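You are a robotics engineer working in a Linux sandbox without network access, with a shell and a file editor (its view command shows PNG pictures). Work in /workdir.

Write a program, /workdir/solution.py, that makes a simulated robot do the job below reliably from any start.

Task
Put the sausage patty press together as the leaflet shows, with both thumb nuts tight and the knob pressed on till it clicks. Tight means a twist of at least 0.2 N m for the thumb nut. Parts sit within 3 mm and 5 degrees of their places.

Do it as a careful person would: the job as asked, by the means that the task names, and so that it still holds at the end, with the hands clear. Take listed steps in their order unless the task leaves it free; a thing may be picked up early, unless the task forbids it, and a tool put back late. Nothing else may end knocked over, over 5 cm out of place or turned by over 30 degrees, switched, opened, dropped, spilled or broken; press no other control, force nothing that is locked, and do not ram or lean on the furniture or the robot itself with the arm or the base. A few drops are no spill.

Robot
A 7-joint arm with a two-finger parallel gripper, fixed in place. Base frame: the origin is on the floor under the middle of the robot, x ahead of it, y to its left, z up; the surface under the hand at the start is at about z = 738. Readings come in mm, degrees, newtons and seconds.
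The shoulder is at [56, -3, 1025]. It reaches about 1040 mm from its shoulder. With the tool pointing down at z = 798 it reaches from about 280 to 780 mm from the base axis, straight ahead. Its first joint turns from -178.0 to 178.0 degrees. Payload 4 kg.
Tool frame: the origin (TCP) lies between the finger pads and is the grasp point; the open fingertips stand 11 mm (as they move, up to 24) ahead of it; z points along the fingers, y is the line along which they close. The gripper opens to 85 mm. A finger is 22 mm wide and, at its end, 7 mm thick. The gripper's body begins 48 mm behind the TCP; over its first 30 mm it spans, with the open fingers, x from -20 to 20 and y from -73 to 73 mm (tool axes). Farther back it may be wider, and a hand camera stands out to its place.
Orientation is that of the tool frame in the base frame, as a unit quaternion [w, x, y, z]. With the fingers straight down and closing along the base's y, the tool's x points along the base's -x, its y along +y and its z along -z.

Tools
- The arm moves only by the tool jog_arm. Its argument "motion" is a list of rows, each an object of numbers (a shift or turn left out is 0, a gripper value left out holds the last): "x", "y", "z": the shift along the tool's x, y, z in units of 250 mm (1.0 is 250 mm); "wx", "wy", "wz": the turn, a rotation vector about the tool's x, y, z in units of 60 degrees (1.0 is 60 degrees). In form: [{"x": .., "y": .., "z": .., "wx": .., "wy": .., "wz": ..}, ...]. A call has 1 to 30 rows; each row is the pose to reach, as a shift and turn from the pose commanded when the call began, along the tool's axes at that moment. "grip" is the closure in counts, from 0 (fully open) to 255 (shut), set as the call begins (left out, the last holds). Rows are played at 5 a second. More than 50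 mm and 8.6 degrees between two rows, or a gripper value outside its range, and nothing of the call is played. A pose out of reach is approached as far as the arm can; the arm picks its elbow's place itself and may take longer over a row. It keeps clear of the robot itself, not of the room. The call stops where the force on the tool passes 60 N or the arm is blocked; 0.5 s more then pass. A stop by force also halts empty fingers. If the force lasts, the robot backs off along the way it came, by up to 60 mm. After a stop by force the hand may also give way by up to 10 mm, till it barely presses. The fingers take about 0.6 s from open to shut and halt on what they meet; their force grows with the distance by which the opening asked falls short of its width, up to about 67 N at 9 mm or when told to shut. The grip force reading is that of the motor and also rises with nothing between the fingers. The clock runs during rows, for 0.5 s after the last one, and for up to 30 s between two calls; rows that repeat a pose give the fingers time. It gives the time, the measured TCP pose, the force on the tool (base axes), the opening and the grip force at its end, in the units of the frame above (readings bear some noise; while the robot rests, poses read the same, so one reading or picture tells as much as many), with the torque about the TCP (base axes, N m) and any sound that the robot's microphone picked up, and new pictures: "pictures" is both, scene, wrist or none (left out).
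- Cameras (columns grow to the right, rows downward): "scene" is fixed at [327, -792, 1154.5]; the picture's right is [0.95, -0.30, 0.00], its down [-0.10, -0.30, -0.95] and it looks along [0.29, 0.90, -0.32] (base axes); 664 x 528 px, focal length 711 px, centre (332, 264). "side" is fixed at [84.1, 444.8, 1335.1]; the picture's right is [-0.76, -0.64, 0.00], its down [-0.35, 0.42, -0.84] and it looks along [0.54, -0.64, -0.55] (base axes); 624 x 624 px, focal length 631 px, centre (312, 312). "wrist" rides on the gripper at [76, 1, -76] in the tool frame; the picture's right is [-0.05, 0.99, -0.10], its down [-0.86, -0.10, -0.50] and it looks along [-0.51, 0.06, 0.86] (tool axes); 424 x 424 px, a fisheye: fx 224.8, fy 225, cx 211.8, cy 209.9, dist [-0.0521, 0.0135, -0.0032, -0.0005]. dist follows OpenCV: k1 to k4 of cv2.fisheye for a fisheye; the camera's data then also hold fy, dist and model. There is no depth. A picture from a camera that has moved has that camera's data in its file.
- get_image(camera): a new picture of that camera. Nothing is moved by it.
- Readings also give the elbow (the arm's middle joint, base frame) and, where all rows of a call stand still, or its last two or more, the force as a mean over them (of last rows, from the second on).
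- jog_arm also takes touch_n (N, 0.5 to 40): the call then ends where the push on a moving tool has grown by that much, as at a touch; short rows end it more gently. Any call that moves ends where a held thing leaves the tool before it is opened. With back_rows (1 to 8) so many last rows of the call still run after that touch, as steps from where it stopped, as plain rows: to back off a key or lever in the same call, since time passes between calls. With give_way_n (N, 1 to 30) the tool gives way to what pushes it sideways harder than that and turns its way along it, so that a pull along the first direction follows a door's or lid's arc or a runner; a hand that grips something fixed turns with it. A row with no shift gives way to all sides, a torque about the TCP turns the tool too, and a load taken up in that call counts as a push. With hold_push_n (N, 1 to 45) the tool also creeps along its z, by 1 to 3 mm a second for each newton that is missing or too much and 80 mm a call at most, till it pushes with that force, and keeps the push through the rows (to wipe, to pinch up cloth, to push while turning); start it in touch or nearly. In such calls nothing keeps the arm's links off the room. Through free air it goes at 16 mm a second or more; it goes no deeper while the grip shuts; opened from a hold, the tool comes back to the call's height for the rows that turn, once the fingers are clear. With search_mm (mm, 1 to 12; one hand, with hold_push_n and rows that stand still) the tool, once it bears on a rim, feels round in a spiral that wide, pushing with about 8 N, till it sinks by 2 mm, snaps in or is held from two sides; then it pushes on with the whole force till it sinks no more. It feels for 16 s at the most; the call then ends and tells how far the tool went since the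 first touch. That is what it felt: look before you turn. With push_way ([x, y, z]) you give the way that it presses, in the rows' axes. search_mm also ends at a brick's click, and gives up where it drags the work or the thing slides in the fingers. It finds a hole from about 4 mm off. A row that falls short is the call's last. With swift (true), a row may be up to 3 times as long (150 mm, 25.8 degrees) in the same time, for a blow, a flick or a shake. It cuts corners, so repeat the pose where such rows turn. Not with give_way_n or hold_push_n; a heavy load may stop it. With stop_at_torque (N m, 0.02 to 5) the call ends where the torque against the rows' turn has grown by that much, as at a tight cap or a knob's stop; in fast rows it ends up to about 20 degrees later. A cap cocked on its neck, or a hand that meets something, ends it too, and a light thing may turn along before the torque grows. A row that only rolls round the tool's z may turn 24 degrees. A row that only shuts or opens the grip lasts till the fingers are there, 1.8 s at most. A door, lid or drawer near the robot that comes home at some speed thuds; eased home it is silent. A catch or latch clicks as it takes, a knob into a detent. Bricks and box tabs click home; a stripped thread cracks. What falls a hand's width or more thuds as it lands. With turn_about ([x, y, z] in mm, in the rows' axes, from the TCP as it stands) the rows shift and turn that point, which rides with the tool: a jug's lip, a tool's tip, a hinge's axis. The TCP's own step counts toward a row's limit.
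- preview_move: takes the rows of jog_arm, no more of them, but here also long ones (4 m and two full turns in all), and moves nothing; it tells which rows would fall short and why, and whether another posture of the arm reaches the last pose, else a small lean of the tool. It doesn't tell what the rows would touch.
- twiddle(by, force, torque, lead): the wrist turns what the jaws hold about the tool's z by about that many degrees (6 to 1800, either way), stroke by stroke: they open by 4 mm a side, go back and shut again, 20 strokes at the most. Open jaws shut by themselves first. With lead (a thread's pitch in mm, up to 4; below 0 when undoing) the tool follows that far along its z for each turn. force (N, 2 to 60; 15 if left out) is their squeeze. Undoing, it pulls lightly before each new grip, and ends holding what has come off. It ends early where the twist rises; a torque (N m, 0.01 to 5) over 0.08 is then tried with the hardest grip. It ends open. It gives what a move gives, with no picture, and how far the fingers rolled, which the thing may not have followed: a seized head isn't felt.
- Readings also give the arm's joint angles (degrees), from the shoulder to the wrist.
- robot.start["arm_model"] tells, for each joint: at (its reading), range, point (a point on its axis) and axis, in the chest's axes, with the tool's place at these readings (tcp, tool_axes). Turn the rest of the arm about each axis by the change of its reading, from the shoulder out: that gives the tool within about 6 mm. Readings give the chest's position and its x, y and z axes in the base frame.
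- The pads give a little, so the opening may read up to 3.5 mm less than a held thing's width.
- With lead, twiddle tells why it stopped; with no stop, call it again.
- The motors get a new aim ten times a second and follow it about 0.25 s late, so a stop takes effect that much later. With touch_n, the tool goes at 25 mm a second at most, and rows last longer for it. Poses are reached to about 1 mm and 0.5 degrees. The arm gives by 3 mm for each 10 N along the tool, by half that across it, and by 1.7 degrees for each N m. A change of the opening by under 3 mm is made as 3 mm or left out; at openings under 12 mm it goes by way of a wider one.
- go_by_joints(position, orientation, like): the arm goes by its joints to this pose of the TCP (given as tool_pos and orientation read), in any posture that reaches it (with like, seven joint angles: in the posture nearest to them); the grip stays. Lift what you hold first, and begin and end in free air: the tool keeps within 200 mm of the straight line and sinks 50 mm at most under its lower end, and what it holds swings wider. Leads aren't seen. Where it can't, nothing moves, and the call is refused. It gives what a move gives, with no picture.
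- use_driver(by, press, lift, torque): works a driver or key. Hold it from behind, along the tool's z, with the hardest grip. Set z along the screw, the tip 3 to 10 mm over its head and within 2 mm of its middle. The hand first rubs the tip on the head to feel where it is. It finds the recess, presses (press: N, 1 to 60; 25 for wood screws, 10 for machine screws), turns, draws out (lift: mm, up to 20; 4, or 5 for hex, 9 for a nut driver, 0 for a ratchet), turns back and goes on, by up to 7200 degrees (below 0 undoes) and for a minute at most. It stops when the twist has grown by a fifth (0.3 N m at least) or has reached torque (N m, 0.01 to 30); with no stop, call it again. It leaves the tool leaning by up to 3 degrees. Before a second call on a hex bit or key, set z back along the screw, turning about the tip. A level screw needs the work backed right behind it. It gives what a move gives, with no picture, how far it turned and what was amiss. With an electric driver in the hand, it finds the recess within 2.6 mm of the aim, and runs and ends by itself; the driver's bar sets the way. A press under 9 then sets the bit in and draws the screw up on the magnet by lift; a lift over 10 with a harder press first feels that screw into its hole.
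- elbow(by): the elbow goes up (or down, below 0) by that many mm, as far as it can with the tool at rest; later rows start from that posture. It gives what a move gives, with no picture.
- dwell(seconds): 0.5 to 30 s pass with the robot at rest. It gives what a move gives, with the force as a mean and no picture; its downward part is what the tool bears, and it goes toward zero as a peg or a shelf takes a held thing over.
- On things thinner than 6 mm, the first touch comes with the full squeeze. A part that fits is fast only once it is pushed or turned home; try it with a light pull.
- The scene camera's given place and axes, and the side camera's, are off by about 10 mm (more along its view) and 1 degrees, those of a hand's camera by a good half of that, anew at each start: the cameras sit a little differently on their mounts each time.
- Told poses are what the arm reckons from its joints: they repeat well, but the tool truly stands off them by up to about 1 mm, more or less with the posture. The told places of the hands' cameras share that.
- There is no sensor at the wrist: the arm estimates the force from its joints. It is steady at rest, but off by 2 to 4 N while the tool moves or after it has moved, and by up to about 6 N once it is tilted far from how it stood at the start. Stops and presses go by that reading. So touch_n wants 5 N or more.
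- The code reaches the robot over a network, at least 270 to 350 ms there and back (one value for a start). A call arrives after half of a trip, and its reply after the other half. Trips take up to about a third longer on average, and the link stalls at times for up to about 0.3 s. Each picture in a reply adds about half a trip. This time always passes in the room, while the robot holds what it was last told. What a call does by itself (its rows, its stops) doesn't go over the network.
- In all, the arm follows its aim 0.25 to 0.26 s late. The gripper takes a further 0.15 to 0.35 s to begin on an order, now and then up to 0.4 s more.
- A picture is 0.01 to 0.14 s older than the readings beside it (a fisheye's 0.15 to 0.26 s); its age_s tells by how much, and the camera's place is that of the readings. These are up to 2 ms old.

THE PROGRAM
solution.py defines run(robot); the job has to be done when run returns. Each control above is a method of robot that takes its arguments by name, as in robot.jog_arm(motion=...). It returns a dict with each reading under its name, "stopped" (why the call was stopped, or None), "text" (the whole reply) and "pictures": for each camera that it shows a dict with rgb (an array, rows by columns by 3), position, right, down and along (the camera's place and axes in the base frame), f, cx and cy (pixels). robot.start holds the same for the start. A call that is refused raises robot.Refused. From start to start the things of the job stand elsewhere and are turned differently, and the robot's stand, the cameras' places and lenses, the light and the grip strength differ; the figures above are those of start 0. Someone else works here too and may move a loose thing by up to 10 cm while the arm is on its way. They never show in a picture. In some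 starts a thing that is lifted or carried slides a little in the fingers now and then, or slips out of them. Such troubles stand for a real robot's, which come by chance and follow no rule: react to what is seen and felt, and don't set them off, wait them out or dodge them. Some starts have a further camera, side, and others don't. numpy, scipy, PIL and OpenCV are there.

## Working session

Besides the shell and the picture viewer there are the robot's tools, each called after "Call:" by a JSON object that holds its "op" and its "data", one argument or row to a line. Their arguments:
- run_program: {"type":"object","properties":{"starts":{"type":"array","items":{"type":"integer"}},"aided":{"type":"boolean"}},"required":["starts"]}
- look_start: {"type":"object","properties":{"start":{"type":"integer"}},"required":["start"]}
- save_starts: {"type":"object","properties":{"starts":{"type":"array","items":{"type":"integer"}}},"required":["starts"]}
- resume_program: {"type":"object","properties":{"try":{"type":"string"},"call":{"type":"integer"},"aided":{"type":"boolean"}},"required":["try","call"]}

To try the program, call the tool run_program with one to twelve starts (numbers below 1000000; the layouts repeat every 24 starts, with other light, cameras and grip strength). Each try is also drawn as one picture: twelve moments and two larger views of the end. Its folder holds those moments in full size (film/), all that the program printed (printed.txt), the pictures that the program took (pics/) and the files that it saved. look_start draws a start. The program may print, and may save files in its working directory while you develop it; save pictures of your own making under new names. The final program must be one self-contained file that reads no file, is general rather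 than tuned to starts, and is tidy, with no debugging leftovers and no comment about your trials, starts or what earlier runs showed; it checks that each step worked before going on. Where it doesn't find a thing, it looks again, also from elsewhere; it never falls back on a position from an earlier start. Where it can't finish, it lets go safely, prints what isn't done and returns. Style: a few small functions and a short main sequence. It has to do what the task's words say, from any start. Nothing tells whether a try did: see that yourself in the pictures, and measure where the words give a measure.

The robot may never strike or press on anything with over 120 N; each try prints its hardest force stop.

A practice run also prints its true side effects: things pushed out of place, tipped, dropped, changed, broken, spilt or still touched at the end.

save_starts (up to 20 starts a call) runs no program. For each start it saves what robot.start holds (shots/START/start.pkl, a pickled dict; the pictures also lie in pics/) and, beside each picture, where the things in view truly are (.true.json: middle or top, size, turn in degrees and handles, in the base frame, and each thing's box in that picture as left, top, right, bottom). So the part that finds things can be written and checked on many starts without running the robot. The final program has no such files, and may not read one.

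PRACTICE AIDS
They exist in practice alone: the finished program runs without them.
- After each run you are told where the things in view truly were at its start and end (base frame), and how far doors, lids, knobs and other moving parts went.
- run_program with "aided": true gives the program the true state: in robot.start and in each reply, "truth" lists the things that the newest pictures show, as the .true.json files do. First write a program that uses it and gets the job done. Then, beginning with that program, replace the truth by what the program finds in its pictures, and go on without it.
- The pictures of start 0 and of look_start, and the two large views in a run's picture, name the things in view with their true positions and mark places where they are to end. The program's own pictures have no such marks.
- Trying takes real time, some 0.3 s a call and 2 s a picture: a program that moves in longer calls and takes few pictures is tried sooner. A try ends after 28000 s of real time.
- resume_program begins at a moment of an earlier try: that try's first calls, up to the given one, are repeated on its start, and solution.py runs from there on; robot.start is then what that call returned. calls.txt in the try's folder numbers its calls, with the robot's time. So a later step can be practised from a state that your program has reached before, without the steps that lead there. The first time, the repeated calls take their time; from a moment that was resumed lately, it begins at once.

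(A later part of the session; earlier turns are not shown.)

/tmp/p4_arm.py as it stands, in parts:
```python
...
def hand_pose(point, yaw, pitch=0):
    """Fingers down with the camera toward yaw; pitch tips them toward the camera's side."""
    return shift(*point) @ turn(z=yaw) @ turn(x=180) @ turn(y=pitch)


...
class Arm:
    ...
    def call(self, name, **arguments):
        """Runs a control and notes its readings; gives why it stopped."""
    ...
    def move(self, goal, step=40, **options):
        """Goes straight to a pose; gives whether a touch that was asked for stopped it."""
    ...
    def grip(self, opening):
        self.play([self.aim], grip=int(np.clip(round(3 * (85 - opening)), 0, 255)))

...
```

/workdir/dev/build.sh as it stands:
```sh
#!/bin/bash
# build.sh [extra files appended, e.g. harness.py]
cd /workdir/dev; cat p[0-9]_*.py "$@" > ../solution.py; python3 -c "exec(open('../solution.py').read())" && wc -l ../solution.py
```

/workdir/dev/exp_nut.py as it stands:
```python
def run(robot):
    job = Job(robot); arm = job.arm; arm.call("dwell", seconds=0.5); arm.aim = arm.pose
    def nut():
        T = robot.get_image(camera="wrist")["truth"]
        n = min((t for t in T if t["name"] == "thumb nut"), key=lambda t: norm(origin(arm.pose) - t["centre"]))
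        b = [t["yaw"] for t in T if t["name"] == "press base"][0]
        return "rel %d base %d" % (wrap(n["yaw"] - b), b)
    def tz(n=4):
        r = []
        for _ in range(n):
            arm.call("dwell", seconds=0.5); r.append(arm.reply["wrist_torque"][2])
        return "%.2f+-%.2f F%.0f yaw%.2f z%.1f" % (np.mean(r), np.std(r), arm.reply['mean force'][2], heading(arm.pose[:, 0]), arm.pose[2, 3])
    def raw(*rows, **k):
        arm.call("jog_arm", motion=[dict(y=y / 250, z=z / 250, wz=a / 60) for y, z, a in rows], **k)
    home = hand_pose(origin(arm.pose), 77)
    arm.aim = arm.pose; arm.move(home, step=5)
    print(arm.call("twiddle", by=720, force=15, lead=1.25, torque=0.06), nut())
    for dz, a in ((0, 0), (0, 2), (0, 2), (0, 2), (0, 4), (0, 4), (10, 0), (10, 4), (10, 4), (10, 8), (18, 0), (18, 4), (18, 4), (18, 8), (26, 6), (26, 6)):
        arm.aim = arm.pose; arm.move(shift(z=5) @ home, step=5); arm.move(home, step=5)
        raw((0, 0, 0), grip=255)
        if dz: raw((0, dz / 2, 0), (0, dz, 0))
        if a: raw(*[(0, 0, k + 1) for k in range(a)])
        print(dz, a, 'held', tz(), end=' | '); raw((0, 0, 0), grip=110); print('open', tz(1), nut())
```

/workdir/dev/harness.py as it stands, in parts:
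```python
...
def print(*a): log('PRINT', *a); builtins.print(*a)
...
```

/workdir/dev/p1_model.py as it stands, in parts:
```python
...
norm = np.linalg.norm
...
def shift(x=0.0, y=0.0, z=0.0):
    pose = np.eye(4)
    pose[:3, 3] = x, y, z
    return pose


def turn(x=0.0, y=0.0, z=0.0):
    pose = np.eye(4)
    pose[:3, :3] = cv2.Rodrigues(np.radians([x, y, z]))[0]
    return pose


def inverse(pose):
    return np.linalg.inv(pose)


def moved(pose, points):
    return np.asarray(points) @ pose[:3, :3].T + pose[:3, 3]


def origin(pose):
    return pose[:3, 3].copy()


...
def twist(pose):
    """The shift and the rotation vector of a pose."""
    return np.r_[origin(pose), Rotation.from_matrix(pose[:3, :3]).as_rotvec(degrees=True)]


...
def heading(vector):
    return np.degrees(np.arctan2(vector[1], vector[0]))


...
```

Call:
{"op": "resume_program", "data": {
  "try": "runs/040_start1050",
  "call": 501,
  "aided": true
}}

```text
start 1050: the program ran to its end; ended at 1177 s after 197 calls; force stops 0; side effects: the hand isn't clear of press bridge; picture: runs/041_start1050/film.png
truly, at the start (base frame, mm): press base middle [603.0, 271.0, 800.0], turned -104.0 degrees; grooved disc middle [659.0, 400.0, 754.0], turned 120.0 degrees; patty ring middle [490.0, 365.0, 765.0], turned 179.0 degrees; plunger middle [723.0, 541.0, 800.0], turned -4.0 degrees; cross bar middle [715.0, 191.0, 755.0], turned -77.0 degrees; thumb nut middle [591.0, 405.0, 756.0], turned -5.0 degrees; thumb nut middle [504.0, 90.0, 756.0], turned -171.0 degrees; press knob middle [470.0, 189.0, 765.0], turned 47.0 degrees; sausage patty middle [586.0, 10.0, 759.0], turned -172.0 degrees; biscuit bottom middle [564.0, -61.0, 759.0], turned 163.0 degrees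; sausage patty middle [660.0, -13.0, 759.0], turned -102.0 degrees; small sheet pan middle [649.0, -48.0, 752.0], turned -107.0 degrees; biscuit bottom middle [638.0, -84.0, 759.0], turned -127.0 degrees
truly, at the end (base frame, mm): press base middle [647.0, 287.0, 800.0], turned -136.0 degrees; patty ring middle [647.0, 286.0, 783.0], turned -137.0 degrees; plunger middle [646.0, 286.0, 830.0], turned -81.0 degrees; cross bar middle [646.0, 287.0, 832.0], turned -137.0 degrees; thumb nut middle [591.0, 405.0, 756.0], turned -5.0 degrees; thumb nut middle [604.0, 247.0, 847.0], turned -105.0 degrees; press knob middle [470.0, 189.0, 765.0], turned 47.0 degrees; sausage patty middle [586.0, 10.0, 759.0], turned -172.0 degrees; sausage patty middle [660.0, -13.0, 759.0], turned -102.0 degrees; leaflet middle [895.0, 253.0, 873.0], turned -86.0 degrees; small sheet pan middle [649.0, -48.0, 752.0], turned -107.0 degrees; biscuit bottom middle [564.0, -61.0, 759.0], turned 163.0 degrees; sausage patty middle [734.0, -36.0, 759.0], turned -32.0 degrees; biscuit bottom middle [638.0, -84.0, 759.0], turned -127.0 degrees; biscuit bottom middle [712.0, -106.0, 759.0], turned -57.0 degrees
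the twist at the wrist rose to the torque asked for rel 46 base -102
0 0 held -0.17+-0.02 F1 yaw76.93 z865.0 | open -0.22+-0.00 F-0 yaw76.93 z865.0 rel 46 base -102
0 2 held -0.18+-0.09 F0 yaw75.30 z864.8 | open -0.20+-0.00 F-0 yaw74.79 z864.8 rel 44 base -102
0 2 held -0.09+-0.07 F1 yaw75.46 z864.9 | open -0.08+-0.00 F1 yaw75.37 z864.8 rel 42 base -102
0 2 held -0.05+-0.06 F2 yaw74.89 z865.0 | open -0.05+-0.00 F1 yaw74.89 z865.0 rel 41 base -102
0 4 held -0.04+-0.03 F1 yaw73.01 z864.5 | open -0.33+-0.00 F1 yaw73.01 z864.5 rel 38 base -103
0 4 held -0.04+-0.03 F1 yaw72.91 z864.6 | open 0.03+-0.00 F2 yaw72.91 z864.7 rel 38 base -106
10 0 held 0.01+-0.05 F14 yaw77.02 z864.7 | open 0.12+-0.00 F0 yaw76.93 z864.6 rel 37 base -105
10 4 held 0.03+-0.05 F17 yaw73.01 z865.7 | open -0.11+-0.00 F1 yaw72.92 z865.7 rel 36 base -108
10 4 held 0.04+-0.04 F14 yaw72.91 z865.2 | open 0.06+-0.00 F0 yaw72.91 z865.2 rel 35 base -111
10 8 held 0.22+-0.09 F15 yaw69.07 z864.8 | open 0.03+-0.00 F0 yaw69.07 z864.8 rel 34 base -118
18 0 held 0.31+-0.05 F27 yaw77.09 z864.8 | open 0.09+-0.00 F1 yaw77.09 z864.8 rel 34 base -119
18 4 held 0.11+-0.03 F27 yaw73.33 z865.3 | open -0.03+-0.00 F-0 yaw73.17 z865.2 rel 32 base -122
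18 4 held -0.01+-0.11 F25 yaw73.42 z864.5 | open -0.24+-0.00 F-0 yaw73.43 z864.5 rel 32 base -126
18 8 held 0.04+-0.02 F25 yaw69.64 z864.5 | open -0.30+-0.00 F-1 yaw69.90 z864.5 rel 32 base -135
26 6 held 0.07+-0.01 F34 yaw71.46 z862.2 | open -0.07+-0.00 F1 yaw71.46 z861.9 rel 32 base -137
26 6 held -0.01+-0.00 F33 yaw71.20 z862.0 | open -0.09+-0.00 F-2 yaw71.21 z862.3 rel 31 base -136
```

```bash
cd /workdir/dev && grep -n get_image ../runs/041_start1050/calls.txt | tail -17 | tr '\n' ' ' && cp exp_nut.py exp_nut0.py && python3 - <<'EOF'
s=open('exp_nut.py').read()
a=s.index("    home = hand_pose")
s=s[:a]+'''    print(nut())
    raw((0, 0, 0), grip=255); raw((0, 7, 0), (0, 14, 0)); raw((0, 0, -20), (0, 0, -40)); print(nut())
    raw((0, 0, 0), grip=110)
    print(arm.call("twiddle", by=-400, force=15, lead=-1.25), nut())
'''
open('exp_nut.py','w').write(s)
EOF
./build.sh exp_nut.py
```

```text
506:506 909.4 s get_image 516:516 923.6 s get_image 527:527 937.5 s get_image 538:538 952.0 s get_image 549:549 966.3 s get_image 560:560 980.8 s get_image 571:571 995.8 s get_image 582:582 1010.8 s get_image 595:595 1029.4 s get_image 608:608 1047.4 s get_image 621:621 1065.7 s get_image 633:633 1082.3 s get_image 646:646 1100.6 s get_image 659:659 1119.1 s get_image 672:672 1138.5 s get_image 685:685 1157.1 s get_image 698:698 1176.3 s get_image 1162 ../solution.py
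```

Call:
{"op": "resume_program", "data": {
  "try": "runs/041_start1050",
  "call": 560,
  "aided": true
}}

```text
start 1050: the program ran to its end; ended at 1029 s after 9 calls; force stops 0; side effects: the hand isn't clear of press bridge; press nut1 was turned back after it was tightened; picture: runs/042_start1050/film.png
truly, at the start (base frame, mm): press base middle [603.0, 271.0, 800.0], turned -104.0 degrees; grooved disc middle [659.0, 400.0, 754.0], turned 120.0 degrees; patty ring middle [490.0, 365.0, 765.0], turned 179.0 degrees; plunger middle [723.0, 541.0, 800.0], turned -4.0 degrees; cross bar middle [715.0, 191.0, 755.0], turned -77.0 degrees; thumb nut middle [591.0, 405.0, 756.0], turned -5.0 degrees; thumb nut middle [504.0, 90.0, 756.0], turned -171.0 degrees; press knob middle [470.0, 189.0, 765.0], turned 47.0 degrees; sausage patty middle [586.0, 10.0, 759.0], turned -172.0 degrees; biscuit bottom middle [564.0, -61.0, 759.0], turned 163.0 degrees; sausage patty middle [660.0, -13.0, 759.0], turned -102.0 degrees; small sheet pan middle [649.0, -48.0, 752.0], turned -107.0 degrees; biscuit bottom middle [638.0, -84.0, 759.0], turned -127.0 degrees
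truly, at the end (base frame, mm): press base middle [606.0, 274.0, 800.0], turned -102.0 degrees; patty ring middle [606.0, 275.0, 783.0], turned -103.0 degrees; plunger middle [606.0, 275.0, 830.0], turned -47.0 degrees; cross bar middle [606.0, 275.0, 832.0], turned -102.0 degrees; thumb nut middle [591.0, 405.0, 756.0], turned -5.0 degrees; thumb nut middle [594.0, 218.0, 848.0], turned 17.0 degrees; press knob middle [470.0, 189.0, 765.0], turned 47.0 degrees; sausage patty middle [586.0, 10.0, 759.0], turned -172.0 degrees; sausage patty middle [660.0, -13.0, 759.0], turned -102.0 degrees; small sheet pan middle [649.0, -48.0, 752.0], turned -107.0 degrees; leaflet middle [895.0, 253.0, 873.0], turned -86.0 degrees; biscuit bottom middle [564.0, -61.0, 759.0], turned 163.0 degrees; sausage patty middle [734.0, -36.0, 759.0], turned -32.0 degrees; biscuit bottom middle [638.0, -84.0, 759.0], turned -127.0 degrees; biscuit bottom middle [712.0, -106.0, 759.0], turned -57.0 degrees
rel 38 base -103
rel 78 base -103
 rel 119 base -102
```

Call:
{"op": "resume_program", "data": {
  "try": "runs/041_start1050",
  "call": 549,
  "aided": true
}}

```text
start 1050: the program ran to its end; ended at 1016 s after 9 calls; force stops 0; side effects: the hand isn't clear of press bridge; press nut1 was turned back after it was tightened; picture: runs/043_start1050/film.png
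truly, at the start (base frame, mm): press base middle [603.0, 271.0, 800.0], turned -104.0 degrees; grooved disc middle [659.0, 400.0, 754.0], turned 120.0 degrees; patty ring middle [490.0, 365.0, 765.0], turned 179.0 degrees; plunger middle [723.0, 541.0, 800.0], turned -4.0 degrees; cross bar middle [715.0, 191.0, 755.0], turned -77.0 degrees; thumb nut middle [591.0, 405.0, 756.0], turned -5.0 degrees; thumb nut middle [504.0, 90.0, 756.0], turned -171.0 degrees; press knob middle [470.0, 189.0, 765.0], turned 47.0 degrees; sausage patty middle [586.0, 10.0, 759.0], turned -172.0 degrees; biscuit bottom middle [564.0, -61.0, 759.0], turned 163.0 degrees; sausage patty middle [660.0, -13.0, 759.0], turned -102.0 degrees; small sheet pan middle [649.0, -48.0, 752.0], turned -107.0 degrees; biscuit bottom middle [638.0, -84.0, 759.0], turned -127.0 degrees
truly, at the end (base frame, mm): press base middle [605.0, 275.0, 800.0], turned -101.0 degrees; patty ring middle [605.0, 275.0, 783.0], turned -102.0 degrees; plunger middle [605.0, 275.0, 830.0], turned -46.0 degrees; cross bar middle [604.0, 275.0, 832.0], turned -101.0 degrees; thumb nut middle [591.0, 405.0, 756.0], turned -5.0 degrees; thumb nut middle [593.0, 218.0, 848.0], turned 19.0 degrees; press knob middle [470.0, 189.0, 765.0], turned 47.0 degrees; sausage patty middle [586.0, 10.0, 759.0], turned -172.0 degrees; sausage patty middle [660.0, -13.0, 759.0], turned -102.0 degrees; small sheet pan middle [649.0, -48.0, 752.0], turned -107.0 degrees; leaflet middle [895.0, 253.0, 873.0], turned -86.0 degrees; biscuit bottom middle [564.0, -61.0, 759.0], turned 163.0 degrees; sausage patty middle [734.0, -36.0, 759.0], turned -32.0 degrees; biscuit bottom middle [638.0, -84.0, 759.0], turned -127.0 degrees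; biscuit bottom middle [712.0, -106.0, 759.0], turned -57.0 degrees
rel 41 base -102
rel 81 base -102
 rel 120 base -101
```

Call:
{"op": "resume_program", "data": {
  "try": "runs/041_start1050",
  "call": 527,
  "aided": true
}}

```text
start 1050: the program ran to its end; ended at 987 s after 9 calls; force stops 0; side effects: the hand isn't clear of press bridge; press nut1 was turned back after it was tightened; picture: runs/044_start1050/film.png
truly, at the start (base frame, mm): press base middle [603.0, 271.0, 800.0], turned -104.0 degrees; grooved disc middle [659.0, 400.0, 754.0], turned 120.0 degrees; patty ring middle [490.0, 365.0, 765.0], turned 179.0 degrees; plunger middle [723.0, 541.0, 800.0], turned -4.0 degrees; cross bar middle [715.0, 191.0, 755.0], turned -77.0 degrees; thumb nut middle [591.0, 405.0, 756.0], turned -5.0 degrees; thumb nut middle [504.0, 90.0, 756.0], turned -171.0 degrees; press knob middle [470.0, 189.0, 765.0], turned 47.0 degrees; sausage patty middle [586.0, 10.0, 759.0], turned -172.0 degrees; biscuit bottom middle [564.0, -61.0, 759.0], turned 163.0 degrees; sausage patty middle [660.0, -13.0, 759.0], turned -102.0 degrees; small sheet pan middle [649.0, -48.0, 752.0], turned -107.0 degrees; biscuit bottom middle [638.0, -84.0, 759.0], turned -127.0 degrees
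truly, at the end (base frame, mm): press base middle [604.0, 276.0, 800.0], turned -101.0 degrees; patty ring middle [604.0, 276.0, 783.0], turned -102.0 degrees; plunger middle [604.0, 276.0, 830.0], turned -46.0 degrees; cross bar middle [603.0, 276.0, 832.0], turned -101.0 degrees; thumb nut middle [591.0, 405.0, 756.0], turned -5.0 degrees; thumb nut middle [593.0, 219.0, 848.0], turned 22.0 degrees; press knob middle [470.0, 189.0, 765.0], turned 47.0 degrees; sausage patty middle [586.0, 10.0, 759.0], turned -172.0 degrees; sausage patty middle [660.0, -13.0, 759.0], turned -102.0 degrees; small sheet pan middle [649.0, -48.0, 752.0], turned -107.0 degrees; leaflet middle [895.0, 253.0, 873.0], turned -86.0 degrees; biscuit bottom middle [564.0, -61.0, 759.0], turned 163.0 degrees; sausage patty middle [734.0, -36.0, 759.0], turned -32.0 degrees; biscuit bottom middle [638.0, -84.0, 759.0], turned -127.0 degrees; biscuit bottom middle [712.0, -106.0, 759.0], turned -57.0 degrees
rel 44 base -102
rel 83 base -101
 rel 123 base -101
```

Call:
{"op": "resume_program", "data": {
  "try": "runs/041_start1050",
  "call": 506,
  "aided": true
}}

```text
start 1050: the program ran to its end; ended at 962 s after 9 calls; force stops 0; side effects: the hand isn't clear of press bridge; press nut1 was turned back after it was tightened; picture: runs/045_start1050/film.png
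truly, at the start (base frame, mm): press base middle [603.0, 271.0, 800.0], turned -104.0 degrees; grooved disc middle [659.0, 400.0, 754.0], turned 120.0 degrees; patty ring middle [490.0, 365.0, 765.0], turned 179.0 degrees; plunger middle [723.0, 541.0, 800.0], turned -4.0 degrees; cross bar middle [715.0, 191.0, 755.0], turned -77.0 degrees; thumb nut middle [591.0, 405.0, 756.0], turned -5.0 degrees; thumb nut middle [504.0, 90.0, 756.0], turned -171.0 degrees; press knob middle [470.0, 189.0, 765.0], turned 47.0 degrees; sausage patty middle [586.0, 10.0, 759.0], turned -172.0 degrees; biscuit bottom middle [564.0, -61.0, 759.0], turned 163.0 degrees; sausage patty middle [660.0, -13.0, 759.0], turned -102.0 degrees; small sheet pan middle [649.0, -48.0, 752.0], turned -107.0 degrees; biscuit bottom middle [638.0, -84.0, 759.0], turned -127.0 degrees
truly, at the end (base frame, mm): press base middle [604.0, 276.0, 800.0], turned -101.0 degrees; patty ring middle [604.0, 276.0, 783.0], turned -102.0 degrees; plunger middle [604.0, 276.0, 830.0], turned -45.0 degrees; cross bar middle [604.0, 276.0, 832.0], turned -101.0 degrees; thumb nut middle [591.0, 405.0, 756.0], turned -5.0 degrees; thumb nut middle [593.0, 218.0, 848.0], turned 24.0 degrees; press knob middle [470.0, 189.0, 765.0], turned 47.0 degrees; sausage patty middle [586.0, 10.0, 759.0], turned -172.0 degrees; sausage patty middle [660.0, -13.0, 759.0], turned -102.0 degrees; small sheet pan middle [649.0, -48.0, 752.0], turned -107.0 degrees; leaflet middle [895.0, 253.0, 873.0], turned -86.0 degrees; biscuit bottom middle [564.0, -61.0, 759.0], turned 163.0 degrees; sausage patty middle [734.0, -36.0, 759.0], turned -32.0 degrees; biscuit bottom middle [638.0, -84.0, 759.0], turned -127.0 degrees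; biscuit bottom middle [712.0, -106.0, 759.0], turned -57.0 degrees
rel 46 base -102
rel 85 base -101
 rel 125 base -101
```

```bash
cd /workdir/dev && python3 - <<'EOF'
s=open('exp_nut0.py').read()
a=s.index("    home = hand_pose")
s=s[:a]+'''    home = hand_pose((*origin(arm.pose)[:2], 865), 77)
    for dz, t in ((0, .09), (0, .12), (0, .15), (0, .18), (0, .21), (13, .22), (13, .26), (13, .3), (13, .35), (13, .42), (0, .21), (0, .18), (0, .15), (0, .12)):
        arm.aim = arm.pose; arm.grip(42); arm.move(shift(z=5) @ home, step=5); arm.move(home, step=5)
        raw((0, 0, 0), grip=255)
        if dz: raw((0, dz / 2, 0), (0, dz, 0))
        c = arm.reply['clock']
        r = arm.call("twiddle", by=6, force=60, torque=t)
        print(dz, t, r[:20], arm.reply.get('fingers rolled'), nut(), 'yaw %.1f z %.1f t %.1f' % (heading(arm.pose[:, 0]), arm.pose[2, 3], arm.reply['clock'] - c))
    print(arm.reply['text'])
'''
open('exp_nut.py','w').write(s)
EOF
./build.sh exp_nut.py
```

```text
1167 ../solution.py
```

Call:
{"op": "resume_program", "data": {
  "try": "runs/041_start1050",
  "call": 506,
  "aided": true
}}

```text
start 1050: the program ran to its end; ended at 1125 s after 90 calls; force stops 0; side effects: the hand isn't clear of press bridge; picture: runs/046_start1050/film.png
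truly, at the start (base frame, mm): press base middle [603.0, 271.0, 800.0], turned -104.0 degrees; grooved disc middle [659.0, 400.0, 754.0], turned 120.0 degrees; patty ring middle [490.0, 365.0, 765.0], turned 179.0 degrees; plunger middle [723.0, 541.0, 800.0], turned -4.0 degrees; cross bar middle [715.0, 191.0, 755.0], turned -77.0 degrees; thumb nut middle [591.0, 405.0, 756.0], turned -5.0 degrees; thumb nut middle [504.0, 90.0, 756.0], turned -171.0 degrees; press knob middle [470.0, 189.0, 765.0], turned 47.0 degrees; sausage patty middle [586.0, 10.0, 759.0], turned -172.0 degrees; biscuit bottom middle [564.0, -61.0, 759.0], turned 163.0 degrees; sausage patty middle [660.0, -13.0, 759.0], turned -102.0 degrees; small sheet pan middle [649.0, -48.0, 752.0], turned -107.0 degrees; biscuit bottom middle [638.0, -84.0, 759.0], turned -127.0 degrees
truly, at the end (base frame, mm): press base middle [640.0, 247.0, 800.0], turned -150.0 degrees; patty ring middle [640.0, 248.0, 783.0], turned -151.0 degrees; plunger middle [641.0, 247.0, 830.0], turned -94.0 degrees; cross bar middle [640.0, 248.0, 832.0], turned -150.0 degrees; thumb nut middle [591.0, 405.0, 756.0], turned -5.0 degrees; thumb nut middle [590.0, 218.0, 847.0], turned -114.0 degrees; press knob middle [470.0, 189.0, 765.0], turned 47.0 degrees; sausage patty middle [586.0, 10.0, 759.0], turned -172.0 degrees; sausage patty middle [660.0, -13.0, 759.0], turned -102.0 degrees; small sheet pan middle [649.0, -48.0, 752.0], turned -107.0 degrees; biscuit bottom middle [564.0, -61.0, 759.0], turned 163.0 degrees; leaflet middle [895.0, 253.0, 873.0], turned -86.0 degrees; sausage patty middle [734.0, -36.0, 759.0], turned -32.0 degrees; biscuit bottom middle [638.0, -84.0, 759.0], turned -127.0 degrees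; biscuit bottom middle [712.0, -106.0, 759.0], turned -57.0 degrees
0 0.09 the twist at the wri 0.0 rel 42 base -102 yaw 74.2 z 865.7 t 12.9
0 0.12 the twist at the wri 0.0 rel 43 base -103 yaw 76.9 z 865.5 t 13.1
0 0.15 the twist at the wri 0.0 rel 41 base -103 yaw 76.0 z 865.1 t 12.9
0 0.18 the twist at the wri 0.0 rel 40 base -104 yaw 75.2 z 865.3 t 12.7
0 0.21 the twist at the wri 0.0 rel 39 base -106 yaw 74.5 z 864.6 t 12.7
13 0.22 the twist at the wri 0.0 rel 41 base -111 yaw 74.5 z 864.8 t 13.1
13 0.26  6.0 rel 39 base -114 yaw 71.0 z 864.6 t 4.9
13 0.3  6.0 rel 37 base -118 yaw 70.9 z 865.7 t 4.8
13 0.35  6.0 rel 37 base -123 yaw 71.2 z 864.8 t 5.1
13 0.42  6.0 rel 37 base -128 yaw 71.0 z 865.0 t 4.8
0 0.21  6.0 rel 37 base -133 yaw 71.2 z 865.9 t 4.8
0 0.18  6.0 rel 36 base -138 yaw 70.9 z 864.7 t 4.9
0 0.15 the twist at the wri 0.0 rel 37 base -145 yaw 71.4 z 865.0 t 14.0
0 0.12  6.0 rel 36 base -150 yaw 70.9 z 865.5 t 4.8
clock: 1124.0
tool_pos: [589.9, 217.8, 865.5]
orientation: [-0.001, 0.815, 0.58, 0.002]
ft_force: [1.3, -0.2, 0.4]
mean force: [1.16, -0.2, 0.49]
wrist_torque: [-0.13, -0.24, -0.08]
finger_gap: 42.5
grasp_force: 0.1
joint angles: [13.3, 46.1, -17.2, 73.2, 13.7, 62.6, 39.1]
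elbow: [355.0, 64.2, 1318.2]
chest position: [-0.1, -0.1, 1024.8]
chest axes: [[1.0, 0.0, 0.0], [0.0, 1.0, 0.0], [0.0, 0.0, 1.0]]
fingers rolled: 6.0
strokes: 1
```

```bash
cd /workdir/dev && python3 - <<'EOF'
s=open('exp_nut0.py').read()
a=s.index("    home = hand_pose")
s=s[:a]+'''    def state():
        r = []
        for _ in range(3):
            arm.call("dwell", seconds=0.5); r.append([*arm.reply['mean force'], arm.reply["wrist_torque"][2]])
        return np.mean(r, 0), np.std(r, 0)[3], arm.pose
    for dz, a, y in ((0, 8, 0), (0, -8, 0), (0, 8, 0), (0, -8, 0), (13, 8, 0), (13, -8, 0), (13, 8, 0), (13, -8, 0), (0, 0, 8), (0, 0, -8), (13, 0, 10), (13, 0, -10), (13, 0, 0)):
        T = robot.get_image(camera="wrist")["truth"]
        b = [t for t in T if t["name"] == "press base"][0]
        home = hand_pose((*moved(shift(*b["centre"]) @ turn(z=b["yaw"]), (-57.5, 0, 0))[:2], 849), b["yaw"] + 180)
        arm.aim = arm.pose; arm.grip(48)
        if norm(origin(arm.pose - home)) > 30:
            arm.move(shift(z=70) @ arm.aim); arm.move(shift(z=85) @ home)
        arm.move(home, step=8)
        raw((0, 0, 0), grip=255)
        if dz: raw((0, dz / 2, 0), (0, dz, 0))
        p0 = arm.pose
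        arm.call("jog_arm", motion=[dict(x=y * k / 8 / 250, wz=a * k / 8 / 60) for k in range(1, 9)])
        first = np.r_[arm.reply['ft_force'], arm.reply["wrist_torque"][2]]
        h, sd, p = state(); raw((0, 0, 0), grip=110); o = state()[0]
        print(dz, a, y, 'first', np.round(first - o, 2), 'later', np.round(h - o, 2), 'sd %.2f' % sd, np.round(twist(inverse(p0) @ p), 1)[[0, 5]], b["yaw"])
'''
open('exp_nut.py','w').write(s)
EOF
./build.sh exp_nut.py
```

```text
1178 ../solution.py
```

Call:
{"op": "resume_program", "data": {
  "try": "runs/041_start1050",
  "call": 560,
  "aided": true
}}

```text
start 1050: the program ran to its end; ended at 1223 s after 172 calls; force stops 0; side effects: the hand isn't clear of press bridge; picture: runs/047_start1050/film.png
truly, at the start (base frame, mm): press base middle [603.0, 271.0, 800.0], turned -104.0 degrees; grooved disc middle [659.0, 400.0, 754.0], turned 120.0 degrees; patty ring middle [490.0, 365.0, 765.0], turned 179.0 degrees; plunger middle [723.0, 541.0, 800.0], turned -4.0 degrees; cross bar middle [715.0, 191.0, 755.0], turned -77.0 degrees; thumb nut middle [591.0, 405.0, 756.0], turned -5.0 degrees; thumb nut middle [504.0, 90.0, 756.0], turned -171.0 degrees; press knob middle [470.0, 189.0, 765.0], turned 47.0 degrees; sausage patty middle [586.0, 10.0, 759.0], turned -172.0 degrees; biscuit bottom middle [564.0, -61.0, 759.0], turned 163.0 degrees; sausage patty middle [660.0, -13.0, 759.0], turned -102.0 degrees; small sheet pan middle [649.0, -48.0, 752.0], turned -107.0 degrees; biscuit bottom middle [638.0, -84.0, 759.0], turned -127.0 degrees
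truly, at the end (base frame, mm): press base middle [621.0, 274.0, 800.0], turned -105.0 degrees; patty ring middle [621.0, 275.0, 783.0], turned -106.0 degrees; plunger middle [622.0, 274.0, 830.0], turned -49.0 degrees; cross bar middle [621.0, 274.0, 832.0], turned -105.0 degrees; thumb nut middle [591.0, 405.0, 756.0], turned -5.0 degrees; thumb nut middle [606.0, 218.0, 847.0], turned -66.0 degrees; press knob middle [470.0, 189.0, 765.0], turned 47.0 degrees; leaflet middle [895.0, 253.0, 873.0], turned -86.0 degrees; sausage patty middle [586.0, 10.0, 759.0], turned -172.0 degrees; sausage patty middle [660.0, -13.0, 759.0], turned -102.0 degrees; sausage patty middle [734.0, -36.0, 759.0], turned -32.0 degrees; small sheet pan middle [649.0, -48.0, 752.0], turned -107.0 degrees; biscuit bottom middle [564.0, -61.0, 759.0], turned 163.0 degrees; biscuit bottom middle [638.0, -84.0, 759.0], turned -127.0 degrees
0 8 0 first [ 3.11  0.22 -0.41  0.18] later [ 3.12  1.28 -0.14  0.16] sd 0.00 [0.  7.4] -103.0
0 -8 0 first [-1.55  1.54 -0.34 -0.2 ] later [-1.89  1.72 -0.22 -0.17] sd 0.00 [-0.7 -7.6] -111.0
0 8 0 first [ 1.54 -1.52  1.85  0.08] later [ 1.8  -2.18  0.93  0.08] sd 0.00 [-0.9  7.4] -103.0
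0 -8 0 first [-1.89 -0.32  0.94 -0.25] later [-1.87 -0.54  0.96 -0.  ] sd 0.12 [-0.3 -7.7] -111.0
13 8 0 first [ 0.21 -1.18 16.63  0.38] later [ 0.21 -1.38 16.15  0.37] sd 0.02 [0.8 7.4] -103.0
13 -8 0 first [-0.48  0.21 16.13 -0.47] later [-0.66  0.09 15.98 -0.45] sd 0.00 [ 2.2 -6.9] -111.0
13 8 0 first [ 0.76 -0.62 15.91  0.4 ] later [ 0.89 -0.74 15.67  0.4 ] sd 0.01 [0.8 7.2] -104.0
13 -8 0 first [-1.75  0.56 16.37 -0.46] later [-1.7   0.57 16.6  -0.43] sd 0.00 [ 1.9 -7.4] -111.0
0 0 8 first [-1.05 -3.4   0.68  0.01] later [-0.61 -3.13  0.49  0.01] sd 0.01 [6.7 0.1] -104.0
0 0 -8 first [2.47 4.72 1.32 0.04] later [2.18 4.29 0.75 0.04] sd 0.01 [-7.  -0.1] -104.0
13 0 10 first [-2.410e+00 -5.850e+00  1.646e+01 -1.000e-02] later [-2.35 -5.76 16.58 -0.02] sd 0.00 [7.2 0.1] -104.0
13 0 -10 first [ 0.67  3.82 15.13 -0.1 ] later [ 0.69  3.79 15.29 -0.1 ] sd 0.02 [-6.6 -0.2] -105.0
13 0 0 first [-4.74 -2.94 16.64 -0.05] later [-4.62 -2.99 16.73 -0.04] sd 0.02 [0. 0.] -105.0
```

```bash
cd /workdir/dev && cat harness.py | head -60; grep -n -B3 -A6 "hold_push_n': 20" ../runs/036_start1050/log.txt | head -24 | cut -c1-260
```

```text
# ======== dev harness
import builtins, pickle, time, traceback, functools
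np.set_printoptions(precision=1, suppress=True, linewidth=200)
_S = dict(shots=[], depth=0, job=None, truth={}, ncall=0, tag='')
_N = {'base': 'press base', 'knob': 'press knob', 'first thumb nut': 'thumb nut', 'second thumb nut': 'thumb nut'}
def log(*a):
    with open('log.txt', 'a') as f: builtins.print(' ' * _S['depth'], *a, file=f)
def print(*a): log('PRINT', *a); builtins.print(*a)
def _err(part):
    L = [t for t in (_S['shots'][-1]['truth'] or []) if t['name'] == _N.get(part.name, part.name)]
    if not L or part.pose is None: return ''
    c = moved(part.pose, (0, 0, part.shape.height * _S['job'].scene.scale / 2)); t = min(L, key=lambda t: norm(c - t['centre']))
    return f"err {c - t['centre']} tilt {np.degrees(np.arccos(np.clip(part.pose[2, 2], -1, 1))):.1f}/{t['tilt']}" + ('' if part.shape.round else f" yaw {wrap(heading(part.pose[:, 0]) - t['yaw'], 180):.1f}")
def _wrap(cls, name):
    f = getattr(cls, name)
    @functools.wraps(f)
    def g(self, *a, **k):
        _S['job'] = self; old = _S['tag']; _S['tag'] = name
        log(f'> {name}', *[x.name for x in a if isinstance(x, Part)], 'call', _S['ncall']); _S['depth'] += 1
        try: return f(self, *a, **k)
        finally:
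            _S['depth'] -= 1; _S['tag'] = old
            if name in ('survey', 'put_on', 'tighten'):
                sc = self.scene; pickle.dump((sc.mount, sc.table, sc.scale, getattr(sc, 'free', None), [(p.pose, p in sc.stack) for p in sc.parts]), open(f"state{_S['ncall']}.pkl", 'wb'))
                if name == 'survey': log('table', sc.table, 'scale', sc.scale, twist(sc.mount), [origin(p.pose)[:2] for p in sc.others()])
    setattr(cls, name, g)
for _n in 'survey search pick set_down insert let_go put_on tighten press draw_nearer inspect last_stroke'.split():
    if hasattr(Job, _n): _wrap(Job, _n)
_settle, _identify = settle, identify
def settle(scene, views, part, *a, **k):
    if _S.get('quiet'): return _settle(scene, views, part, *a, **k)
    p0 = part.pose; s0 = scene.support(views, part)[0]; e0 = _err(part); s = _settle(scene, views, part, *a, **k)
    log(f"settle {part.name} v{len(_S['shots']) - 1} {s0:.2f}->{s:.2f} d(tool) {views[0].tool[:3, :3].T @ (part.pose - p0)[:3, 3]} rot {norm(twist(inverse(p0) @ part.pose)[3:]):.1f}", _err(part), '| was ' + e0 if len(a) > 1 else '')
    return s
_sightings = sightings
def sightings(scene, views, part, *a, **k):
    _S['quiet'] = 1; t = time.time(); r = _sightings(scene, views, part, *a, **k); _S['quiet'] = 0; out = []; p0 = part.pose
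    for rating, m, part.pose in sorted(r, key=lambda x: -x[0])[:4 if len(a) > 2 else 2]:
        out.append(f'{rating:.2f}({scene.support(best_views(scene, views, part), part)[0]:.2f}) {m.round().astype(int)} t{np.degrees(np.arccos(np.clip(part.pose[2, 2], -1, 1))):.0f};')
    part.pose = p0
    log(f"sight {part.name} v{len(_S['shots']) - 1} {time.time() - t:.0f}s", *out, 'TRUE', [(t['centre'], t['tilt']) for t in (_S['shots'][-1]['truth'] or []) if t['name'] == _N.get(part.name, part.name)]); return r
class _Robot:
    def __init__(s, r): s.r = r; s.start = r.start; s.Refused = r.Refused
    def __getattr__(s, n):
        def f(**k):
            r = getattr(s.r, n)(**k); _S['ncall'] += 1
            if n == 'get_image':
                j = _S['job']; a = j.arm; sc = j.scene; pic = dict(r['pictures'][k['camera']])
                pic.update(tag=_S['tag'], p=origin(a.pose), R=a.pose[:3, :3].copy(), truth=r.get('truth'), gap=a.opening, state=(sc.mount, sc.table, sc.scale, [p.pose for p in sc.parts]), held=j.held and sc.parts.index(j.held), in_hand=j.in_hand)
                _S['shots'].append(pic)
            elif r['stopped'] or r.get('heard') or n == 'twiddle' or any('reach' in x for x in r) or set(k) & {'hold_push_n', 'stop_at_torque'} or k.get('grip') == 255:
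                log(f"#{_S['ncall']} {n} t {r['clock']:.0f}", {a: b for a, b in k.items() if a != 'motion'}, r['tool_pos'], 'F', r['ft_force'], 'T', r['wrist_torque'], 'gap', r['finger_gap'], 'j', np.array(r['joint angles'])[[2, 5, 6]], str(r['stopped']).split(';')[0][:60], r.get('heard') or '', r.get('fingers rolled') or '', 'UNREACHED' * any('reach' in x for x in r))
            return r
        return f
_run = run
def run(robot):
    t = time.time()
    try: _run(_Robot(robot))
82-  #161 twiddle t 443 {'by': 720, 'force': 15, 'torque': 0.06, 'lead': 1.25} [588.2, 213.5, 866.9] F [1.5, 0.7, 0.0] T [-0.28, 0.06, -0.02] gap 41.9 j [  24.9   64.  -110. ] the twist at the wrist rose to the torque asked for  522.0 
83-  > last_stroke call 161
84-   #164 jog_arm t 451 {'grip': 255} [589.0, 214.2, 866.6] F [0.6, 3.0, 0.1] T [-0.41, -0.37, -0.09] gap 28.8 j [-8.3 61.5  3.9] None   
85:   #165 jog_arm t 456 {'hold_push_n': 20} [590.9, 216.0, 866.1] F [-1.2, -0.1, 21.6] T [-0.87, -0.16, 0.05] gap 28.8 j [-4.  60.9 -9.6] None   
86-   #171 twiddle t 471 {'by': 12, 'force': 15, 'torque': 0.22, 'lead': 1.25} [591.1, 216.1, 867.7] F [0.8, 0.3, -0.2] T [0.08, -0.14, -0.17] gap 41.9 j [-4.8 62.5 -6.4] None  12.0 
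87-  settle base v40 0.11->0.67 d(tool) [13.6  9.1 -0. ] rot 15.8  | was 
88- > put_on second thumb nut call 174
89-  > pick second thumb nut call 174
90-   settle second thumb nut v41 0.85->0.85 d(tool) [ 0.3 -0.2  0. ] rot 0.0  
91-   #181 jog_arm t 501 {'grip': 255} [591.2, 404.4, 774.0] F [1.3, -0.1, 2.1] T [-0.01, -0.05, 0.01] gap 28.8 j [-17.5  67.6  45. ] None   
--
106-  #210 twiddle t 728 {'by': 720, 'force': 15, 'torque': 0.06, 'lead': 1.25} [645.9, 317.8, 866.8] F [0.6, 0.6, -0.7] T [-0.08, -0.07, -0.03] gap 42.5 j [-4.1 78.2 -6.5] the twist at the wrist rose to the torque asked for  544.0 
107-  > last_stroke call 210
108-   #213 jog_arm t 733 {'grip': 255} [646.4, 317.5, 866.0] F [1.4, 1.2, 0.1] T [-0.78, -0.38, 0.0] gap 28.1 j [-5.3 77.8 -0.3] None   
109:   #214 jog_arm t 739 {'hold_push_n': 20} [649.6, 319.5, 865.8] F [-0.7, 0.0, 17.9] T [-0.32, -0.66, 0.53] gap 28.1 j [ -2.   76.4 -14.6] None   
110-   #220 twiddle t 761 {'by': 12, 'force': 15, 'torque': 0.22, 'lead': 1.25} [649.6, 319.7, 867.0] F [0.6, 0.6, 0.4] T [-0.1, -0.23, -0.05] gap 42.5 j [-2.9 78.9 -8.9] the twist at the wrist rose to the torque asked for  1.0 
111-  settle base v48 0.21->0.66 d(tool) [ -2.9 -11.9  -0. ] rot 13.4  | was 
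112- > put_on knob call 223
113-  > pick knob call 223
114-   settle knob v49 0.87->0.87 d(tool) [-0.2 -0.1 -0. ] rot 0.0  
115-   #230 jog_arm t 791 {'grip': 255} [470.3, 187.8, 784.2] F [0.5, 0.4, 2.0] T [-0.02, -0.11, -0.05] gap 38.3 j [-11.2  36.6  24.7] None   
--
127-  #248 jog_arm t 816 {'grip': 255} [610.8, 276.3, 944.9] F [-0.1, 1.0, -0.1] T [-0.08, -0.28, -0.11] gap 0.0 j [-6.7 80.   3.7] None   
128-  settle base v55 0.78->0.79 d(tool) [ 0.1 -0.2 -0. ] rot 0.1  
```

```bash
cd /workdir/dev && cat > t36.py <<'EOF'
import glob,re,sys,numpy as np
for d in sorted(glob.glob('../runs/*')):
    r=d.split('/')[-1]
    if r[:3] not in sys.argv[1:]: continue
    L=open(d+'/log.txt').read().split('\n'); out=[]
    P=lambda l:[np.array(eval(x)) for x in re.findall(r'\[[-\d., ]+,[-\d., ]+\]',l)[:3]]
    for i,l in enumerate(L):
        if '> last_stroke' in l and 'hold_push' in L[i+2]:
            a,b=P(L[i+1]),P(L[i+2])
            out.append(f"dxy {np.hypot(*(b[0]-a[0])[:2]):.1f} dz {(b[0]-a[0])[2]:5.1f} F {b[1][2]:4.1f} dT {(b[2]-a[2])[2]:5.2f} {'twist' in L[i+3] and 'T' or '-'}")
    print(r,' | '.join(out))
EOF
python3 t36.py 036 033 027 | cut -c1-200
```

```text
027_start1020 dxy 0.0 dz   0.0 F 15.5 dT  0.12 - | dxy 0.0 dz   0.0 F 13.8 dT -0.04 -
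027_start1021 dxy 0.1 dz   0.0 F 15.0 dT  0.03 - | dxy 0.1 dz   0.0 F 14.0 dT -0.15 -
027_start1022 
027_start1023 dxy 0.1 dz   0.0 F 13.1 dT -0.17 - | dxy 0.1 dz  -0.1 F 14.6 dT  0.47 -
027_start1024 dxy 0.1 dz   0.0 F 16.5 dT  0.16 - | dxy 0.1 dz  -0.1 F 15.4 dT  0.06 -
027_start1025 dxy 0.0 dz  -0.1 F 15.8 dT -0.12 - | dxy 0.0 dz   0.0 F 15.2 dT  0.22 -
027_start1026 dxy 0.1 dz   0.0 F 14.4 dT -0.31 - | dxy 0.1 dz   0.0 F 16.5 dT -0.46 -
027_start1027 dxy 0.1 dz   0.0 F 15.5 dT -0.03 - | dxy 0.1 dz  -0.2 F 14.7 dT  0.02 -
027_start1028 dxy 0.1 dz   0.0 F 13.6 dT -0.31 - | dxy 0.1 dz  -0.1 F 14.6 dT  0.23 -
027_start1029 dxy 0.0 dz   0.0 F 14.0 dT  0.31 - | dxy 0.3 dz  -0.3 F 15.3 dT -0.06 -
027_start1030 dxy 0.0 dz  -0.3 F 12.3 dT -0.35 - | dxy 0.0 dz  -0.2 F 13.3 dT  0.64 -
027_start1031 dxy 0.2 dz  -0.1 F 14.5 dT  0.05 - | dxy 0.1 dz   0.0 F 14.2 dT  0.03 -
033_start1022 dxy 1.3 dz   0.1 F 20.8 dT  0.03 - | dxy 1.3 dz   0.0 F 20.3 dT -0.12 - | dxy 1.2 dz  -0.2 F 20.1 dT  0.18 -
033_start1031 dxy 0.0 dz   0.0 F 20.4 dT  0.00 - | dxy 0.1 dz  -0.1 F 18.4 dT  0.02 -
033_start1032 dxy 0.1 dz   0.0 F 22.0 dT  0.07 - | dxy 0.4 dz   0.0 F 20.3 dT  0.20 - | dxy 0.5 dz  -0.1 F 18.9 dT  0.11 - | dxy 1.3 dz  -0.1 F 18.9 dT -0.05 - | dxy 0.6 dz  -0.1 F 19.8 dT -0.35 - | d
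033_start1033 dxy 0.4 dz  -1.2 F 18.6 dT  0.08 - | dxy 0.0 dz  -1.3 F 18.6 dT -0.06 - | dxy 0.6 dz  -1.2 F 17.9 dT  0.17 -
033_start1034 dxy 0.0 dz   0.0 F 19.6 dT -0.07 - | dxy 0.1 dz   0.0 F 20.1 dT -0.08 -
033_start1035 dxy 0.1 dz   0.0 F 19.1 dT  0.06 - | dxy 0.0 dz  -0.1 F 19.8 dT -0.11 - | dxy 0.1 dz  -0.1 F 20.2 dT -0.09 -
033_start1036 dxy 0.0 dz   0.0 F 21.3 dT -0.02 - | dxy 0.5 dz  -0.1 F 20.6 dT  0.00 -
033_start1037 dxy 0.1 dz   0.0 F 18.6 dT  0.02 - | dxy 0.1 dz   0.0 F 19.5 dT -0.09 -
033_start1038 dxy 0.1 dz   0.0 F 20.5 dT  0.01 - | dxy 0.8 dz  -0.2 F 20.0 dT -0.10 -
033_start1039 dxy 0.1 dz   0.0 F 19.9 dT  0.04 - | dxy 0.1 dz   0.0 F 19.7 dT -0.04 -
033_start1040 dxy 0.1 dz  -0.5 F 19.1 dT  0.08 - | dxy 0.1 dz  -0.1 F 19.7 dT -0.12 - | dxy 0.1 dz  -0.5 F 19.7 dT -0.11 - | dxy 0.6 dz  -1.5 F 18.3 dT -0.01 -
033_start1041 dxy 0.1 dz   0.0 F 19.7 dT -0.12 - | dxy 0.1 dz   0.0 F 20.3 dT -0.01 -
036_start1031 dxy 0.1 dz  -0.2 F 21.3 dT  0.27 - | dxy 1.9 dz  -0.1 F 19.2 dT  0.30 T
036_start1032 dxy 3.2 dz  -0.2 F 20.3 dT  0.33 - | dxy 2.7 dz  -1.0 F 20.6 dT  0.32 -
036_start1042 dxy 1.2 dz  -0.9 F 18.9 dT  0.04 T | dxy 1.0 dz  -0.8 F 19.6 dT  0.37 T
036_start1043 dxy 2.4 dz  -0.2 F 18.4 dT  0.46 - | dxy 2.1 dz  -0.6 F 18.2 dT  0.15 -
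036_start1044 dxy 0.1 dz  -0.1 F 20.6 dT  0.33 T | dxy 0.1 dz  -0.3 F 21.7 dT  0.49 T
036_start1045 dxy 0.4 dz   0.0 F 16.9 dT  0.14 - | dxy 0.3 dz  -0.6 F 20.6 dT -0.32 T
036_start1046 dxy 0.2 dz  -0.1 F 20.7 dT  0.46 T | dxy 0.2 dz  -0.3 F 21.7 dT  0.69 T
036_start1047 dxy 0.1 dz  -0.1 F 21.4 dT  0.28 T | dxy 0.3 dz  -0.3 F 21.1 dT  0.23 T
036_start1048 dxy 0.2 dz  -0.1 F 19.9 dT  0.44 T | dxy 0.3 dz  -1.2 F 20.3 dT  0.31 T
036_start1049 dxy 1.6 dz  -3.8 F 19.9 dT  0.61 T | dxy 2.5 dz  -3.6 F 20.6 dT -0.04 T
036_start1050 dxy 2.6 dz  -0.5 F 21.6 dT  0.14 - | dxy 3.8 dz  -0.2 F 17.9 dT  0.53 T
036_start1051 dxy 0.1 dz  -0.3 F 21.1 dT -0.02 T | dxy 0.1 dz  -0.4 F 19.8 dT  0.53 T
```

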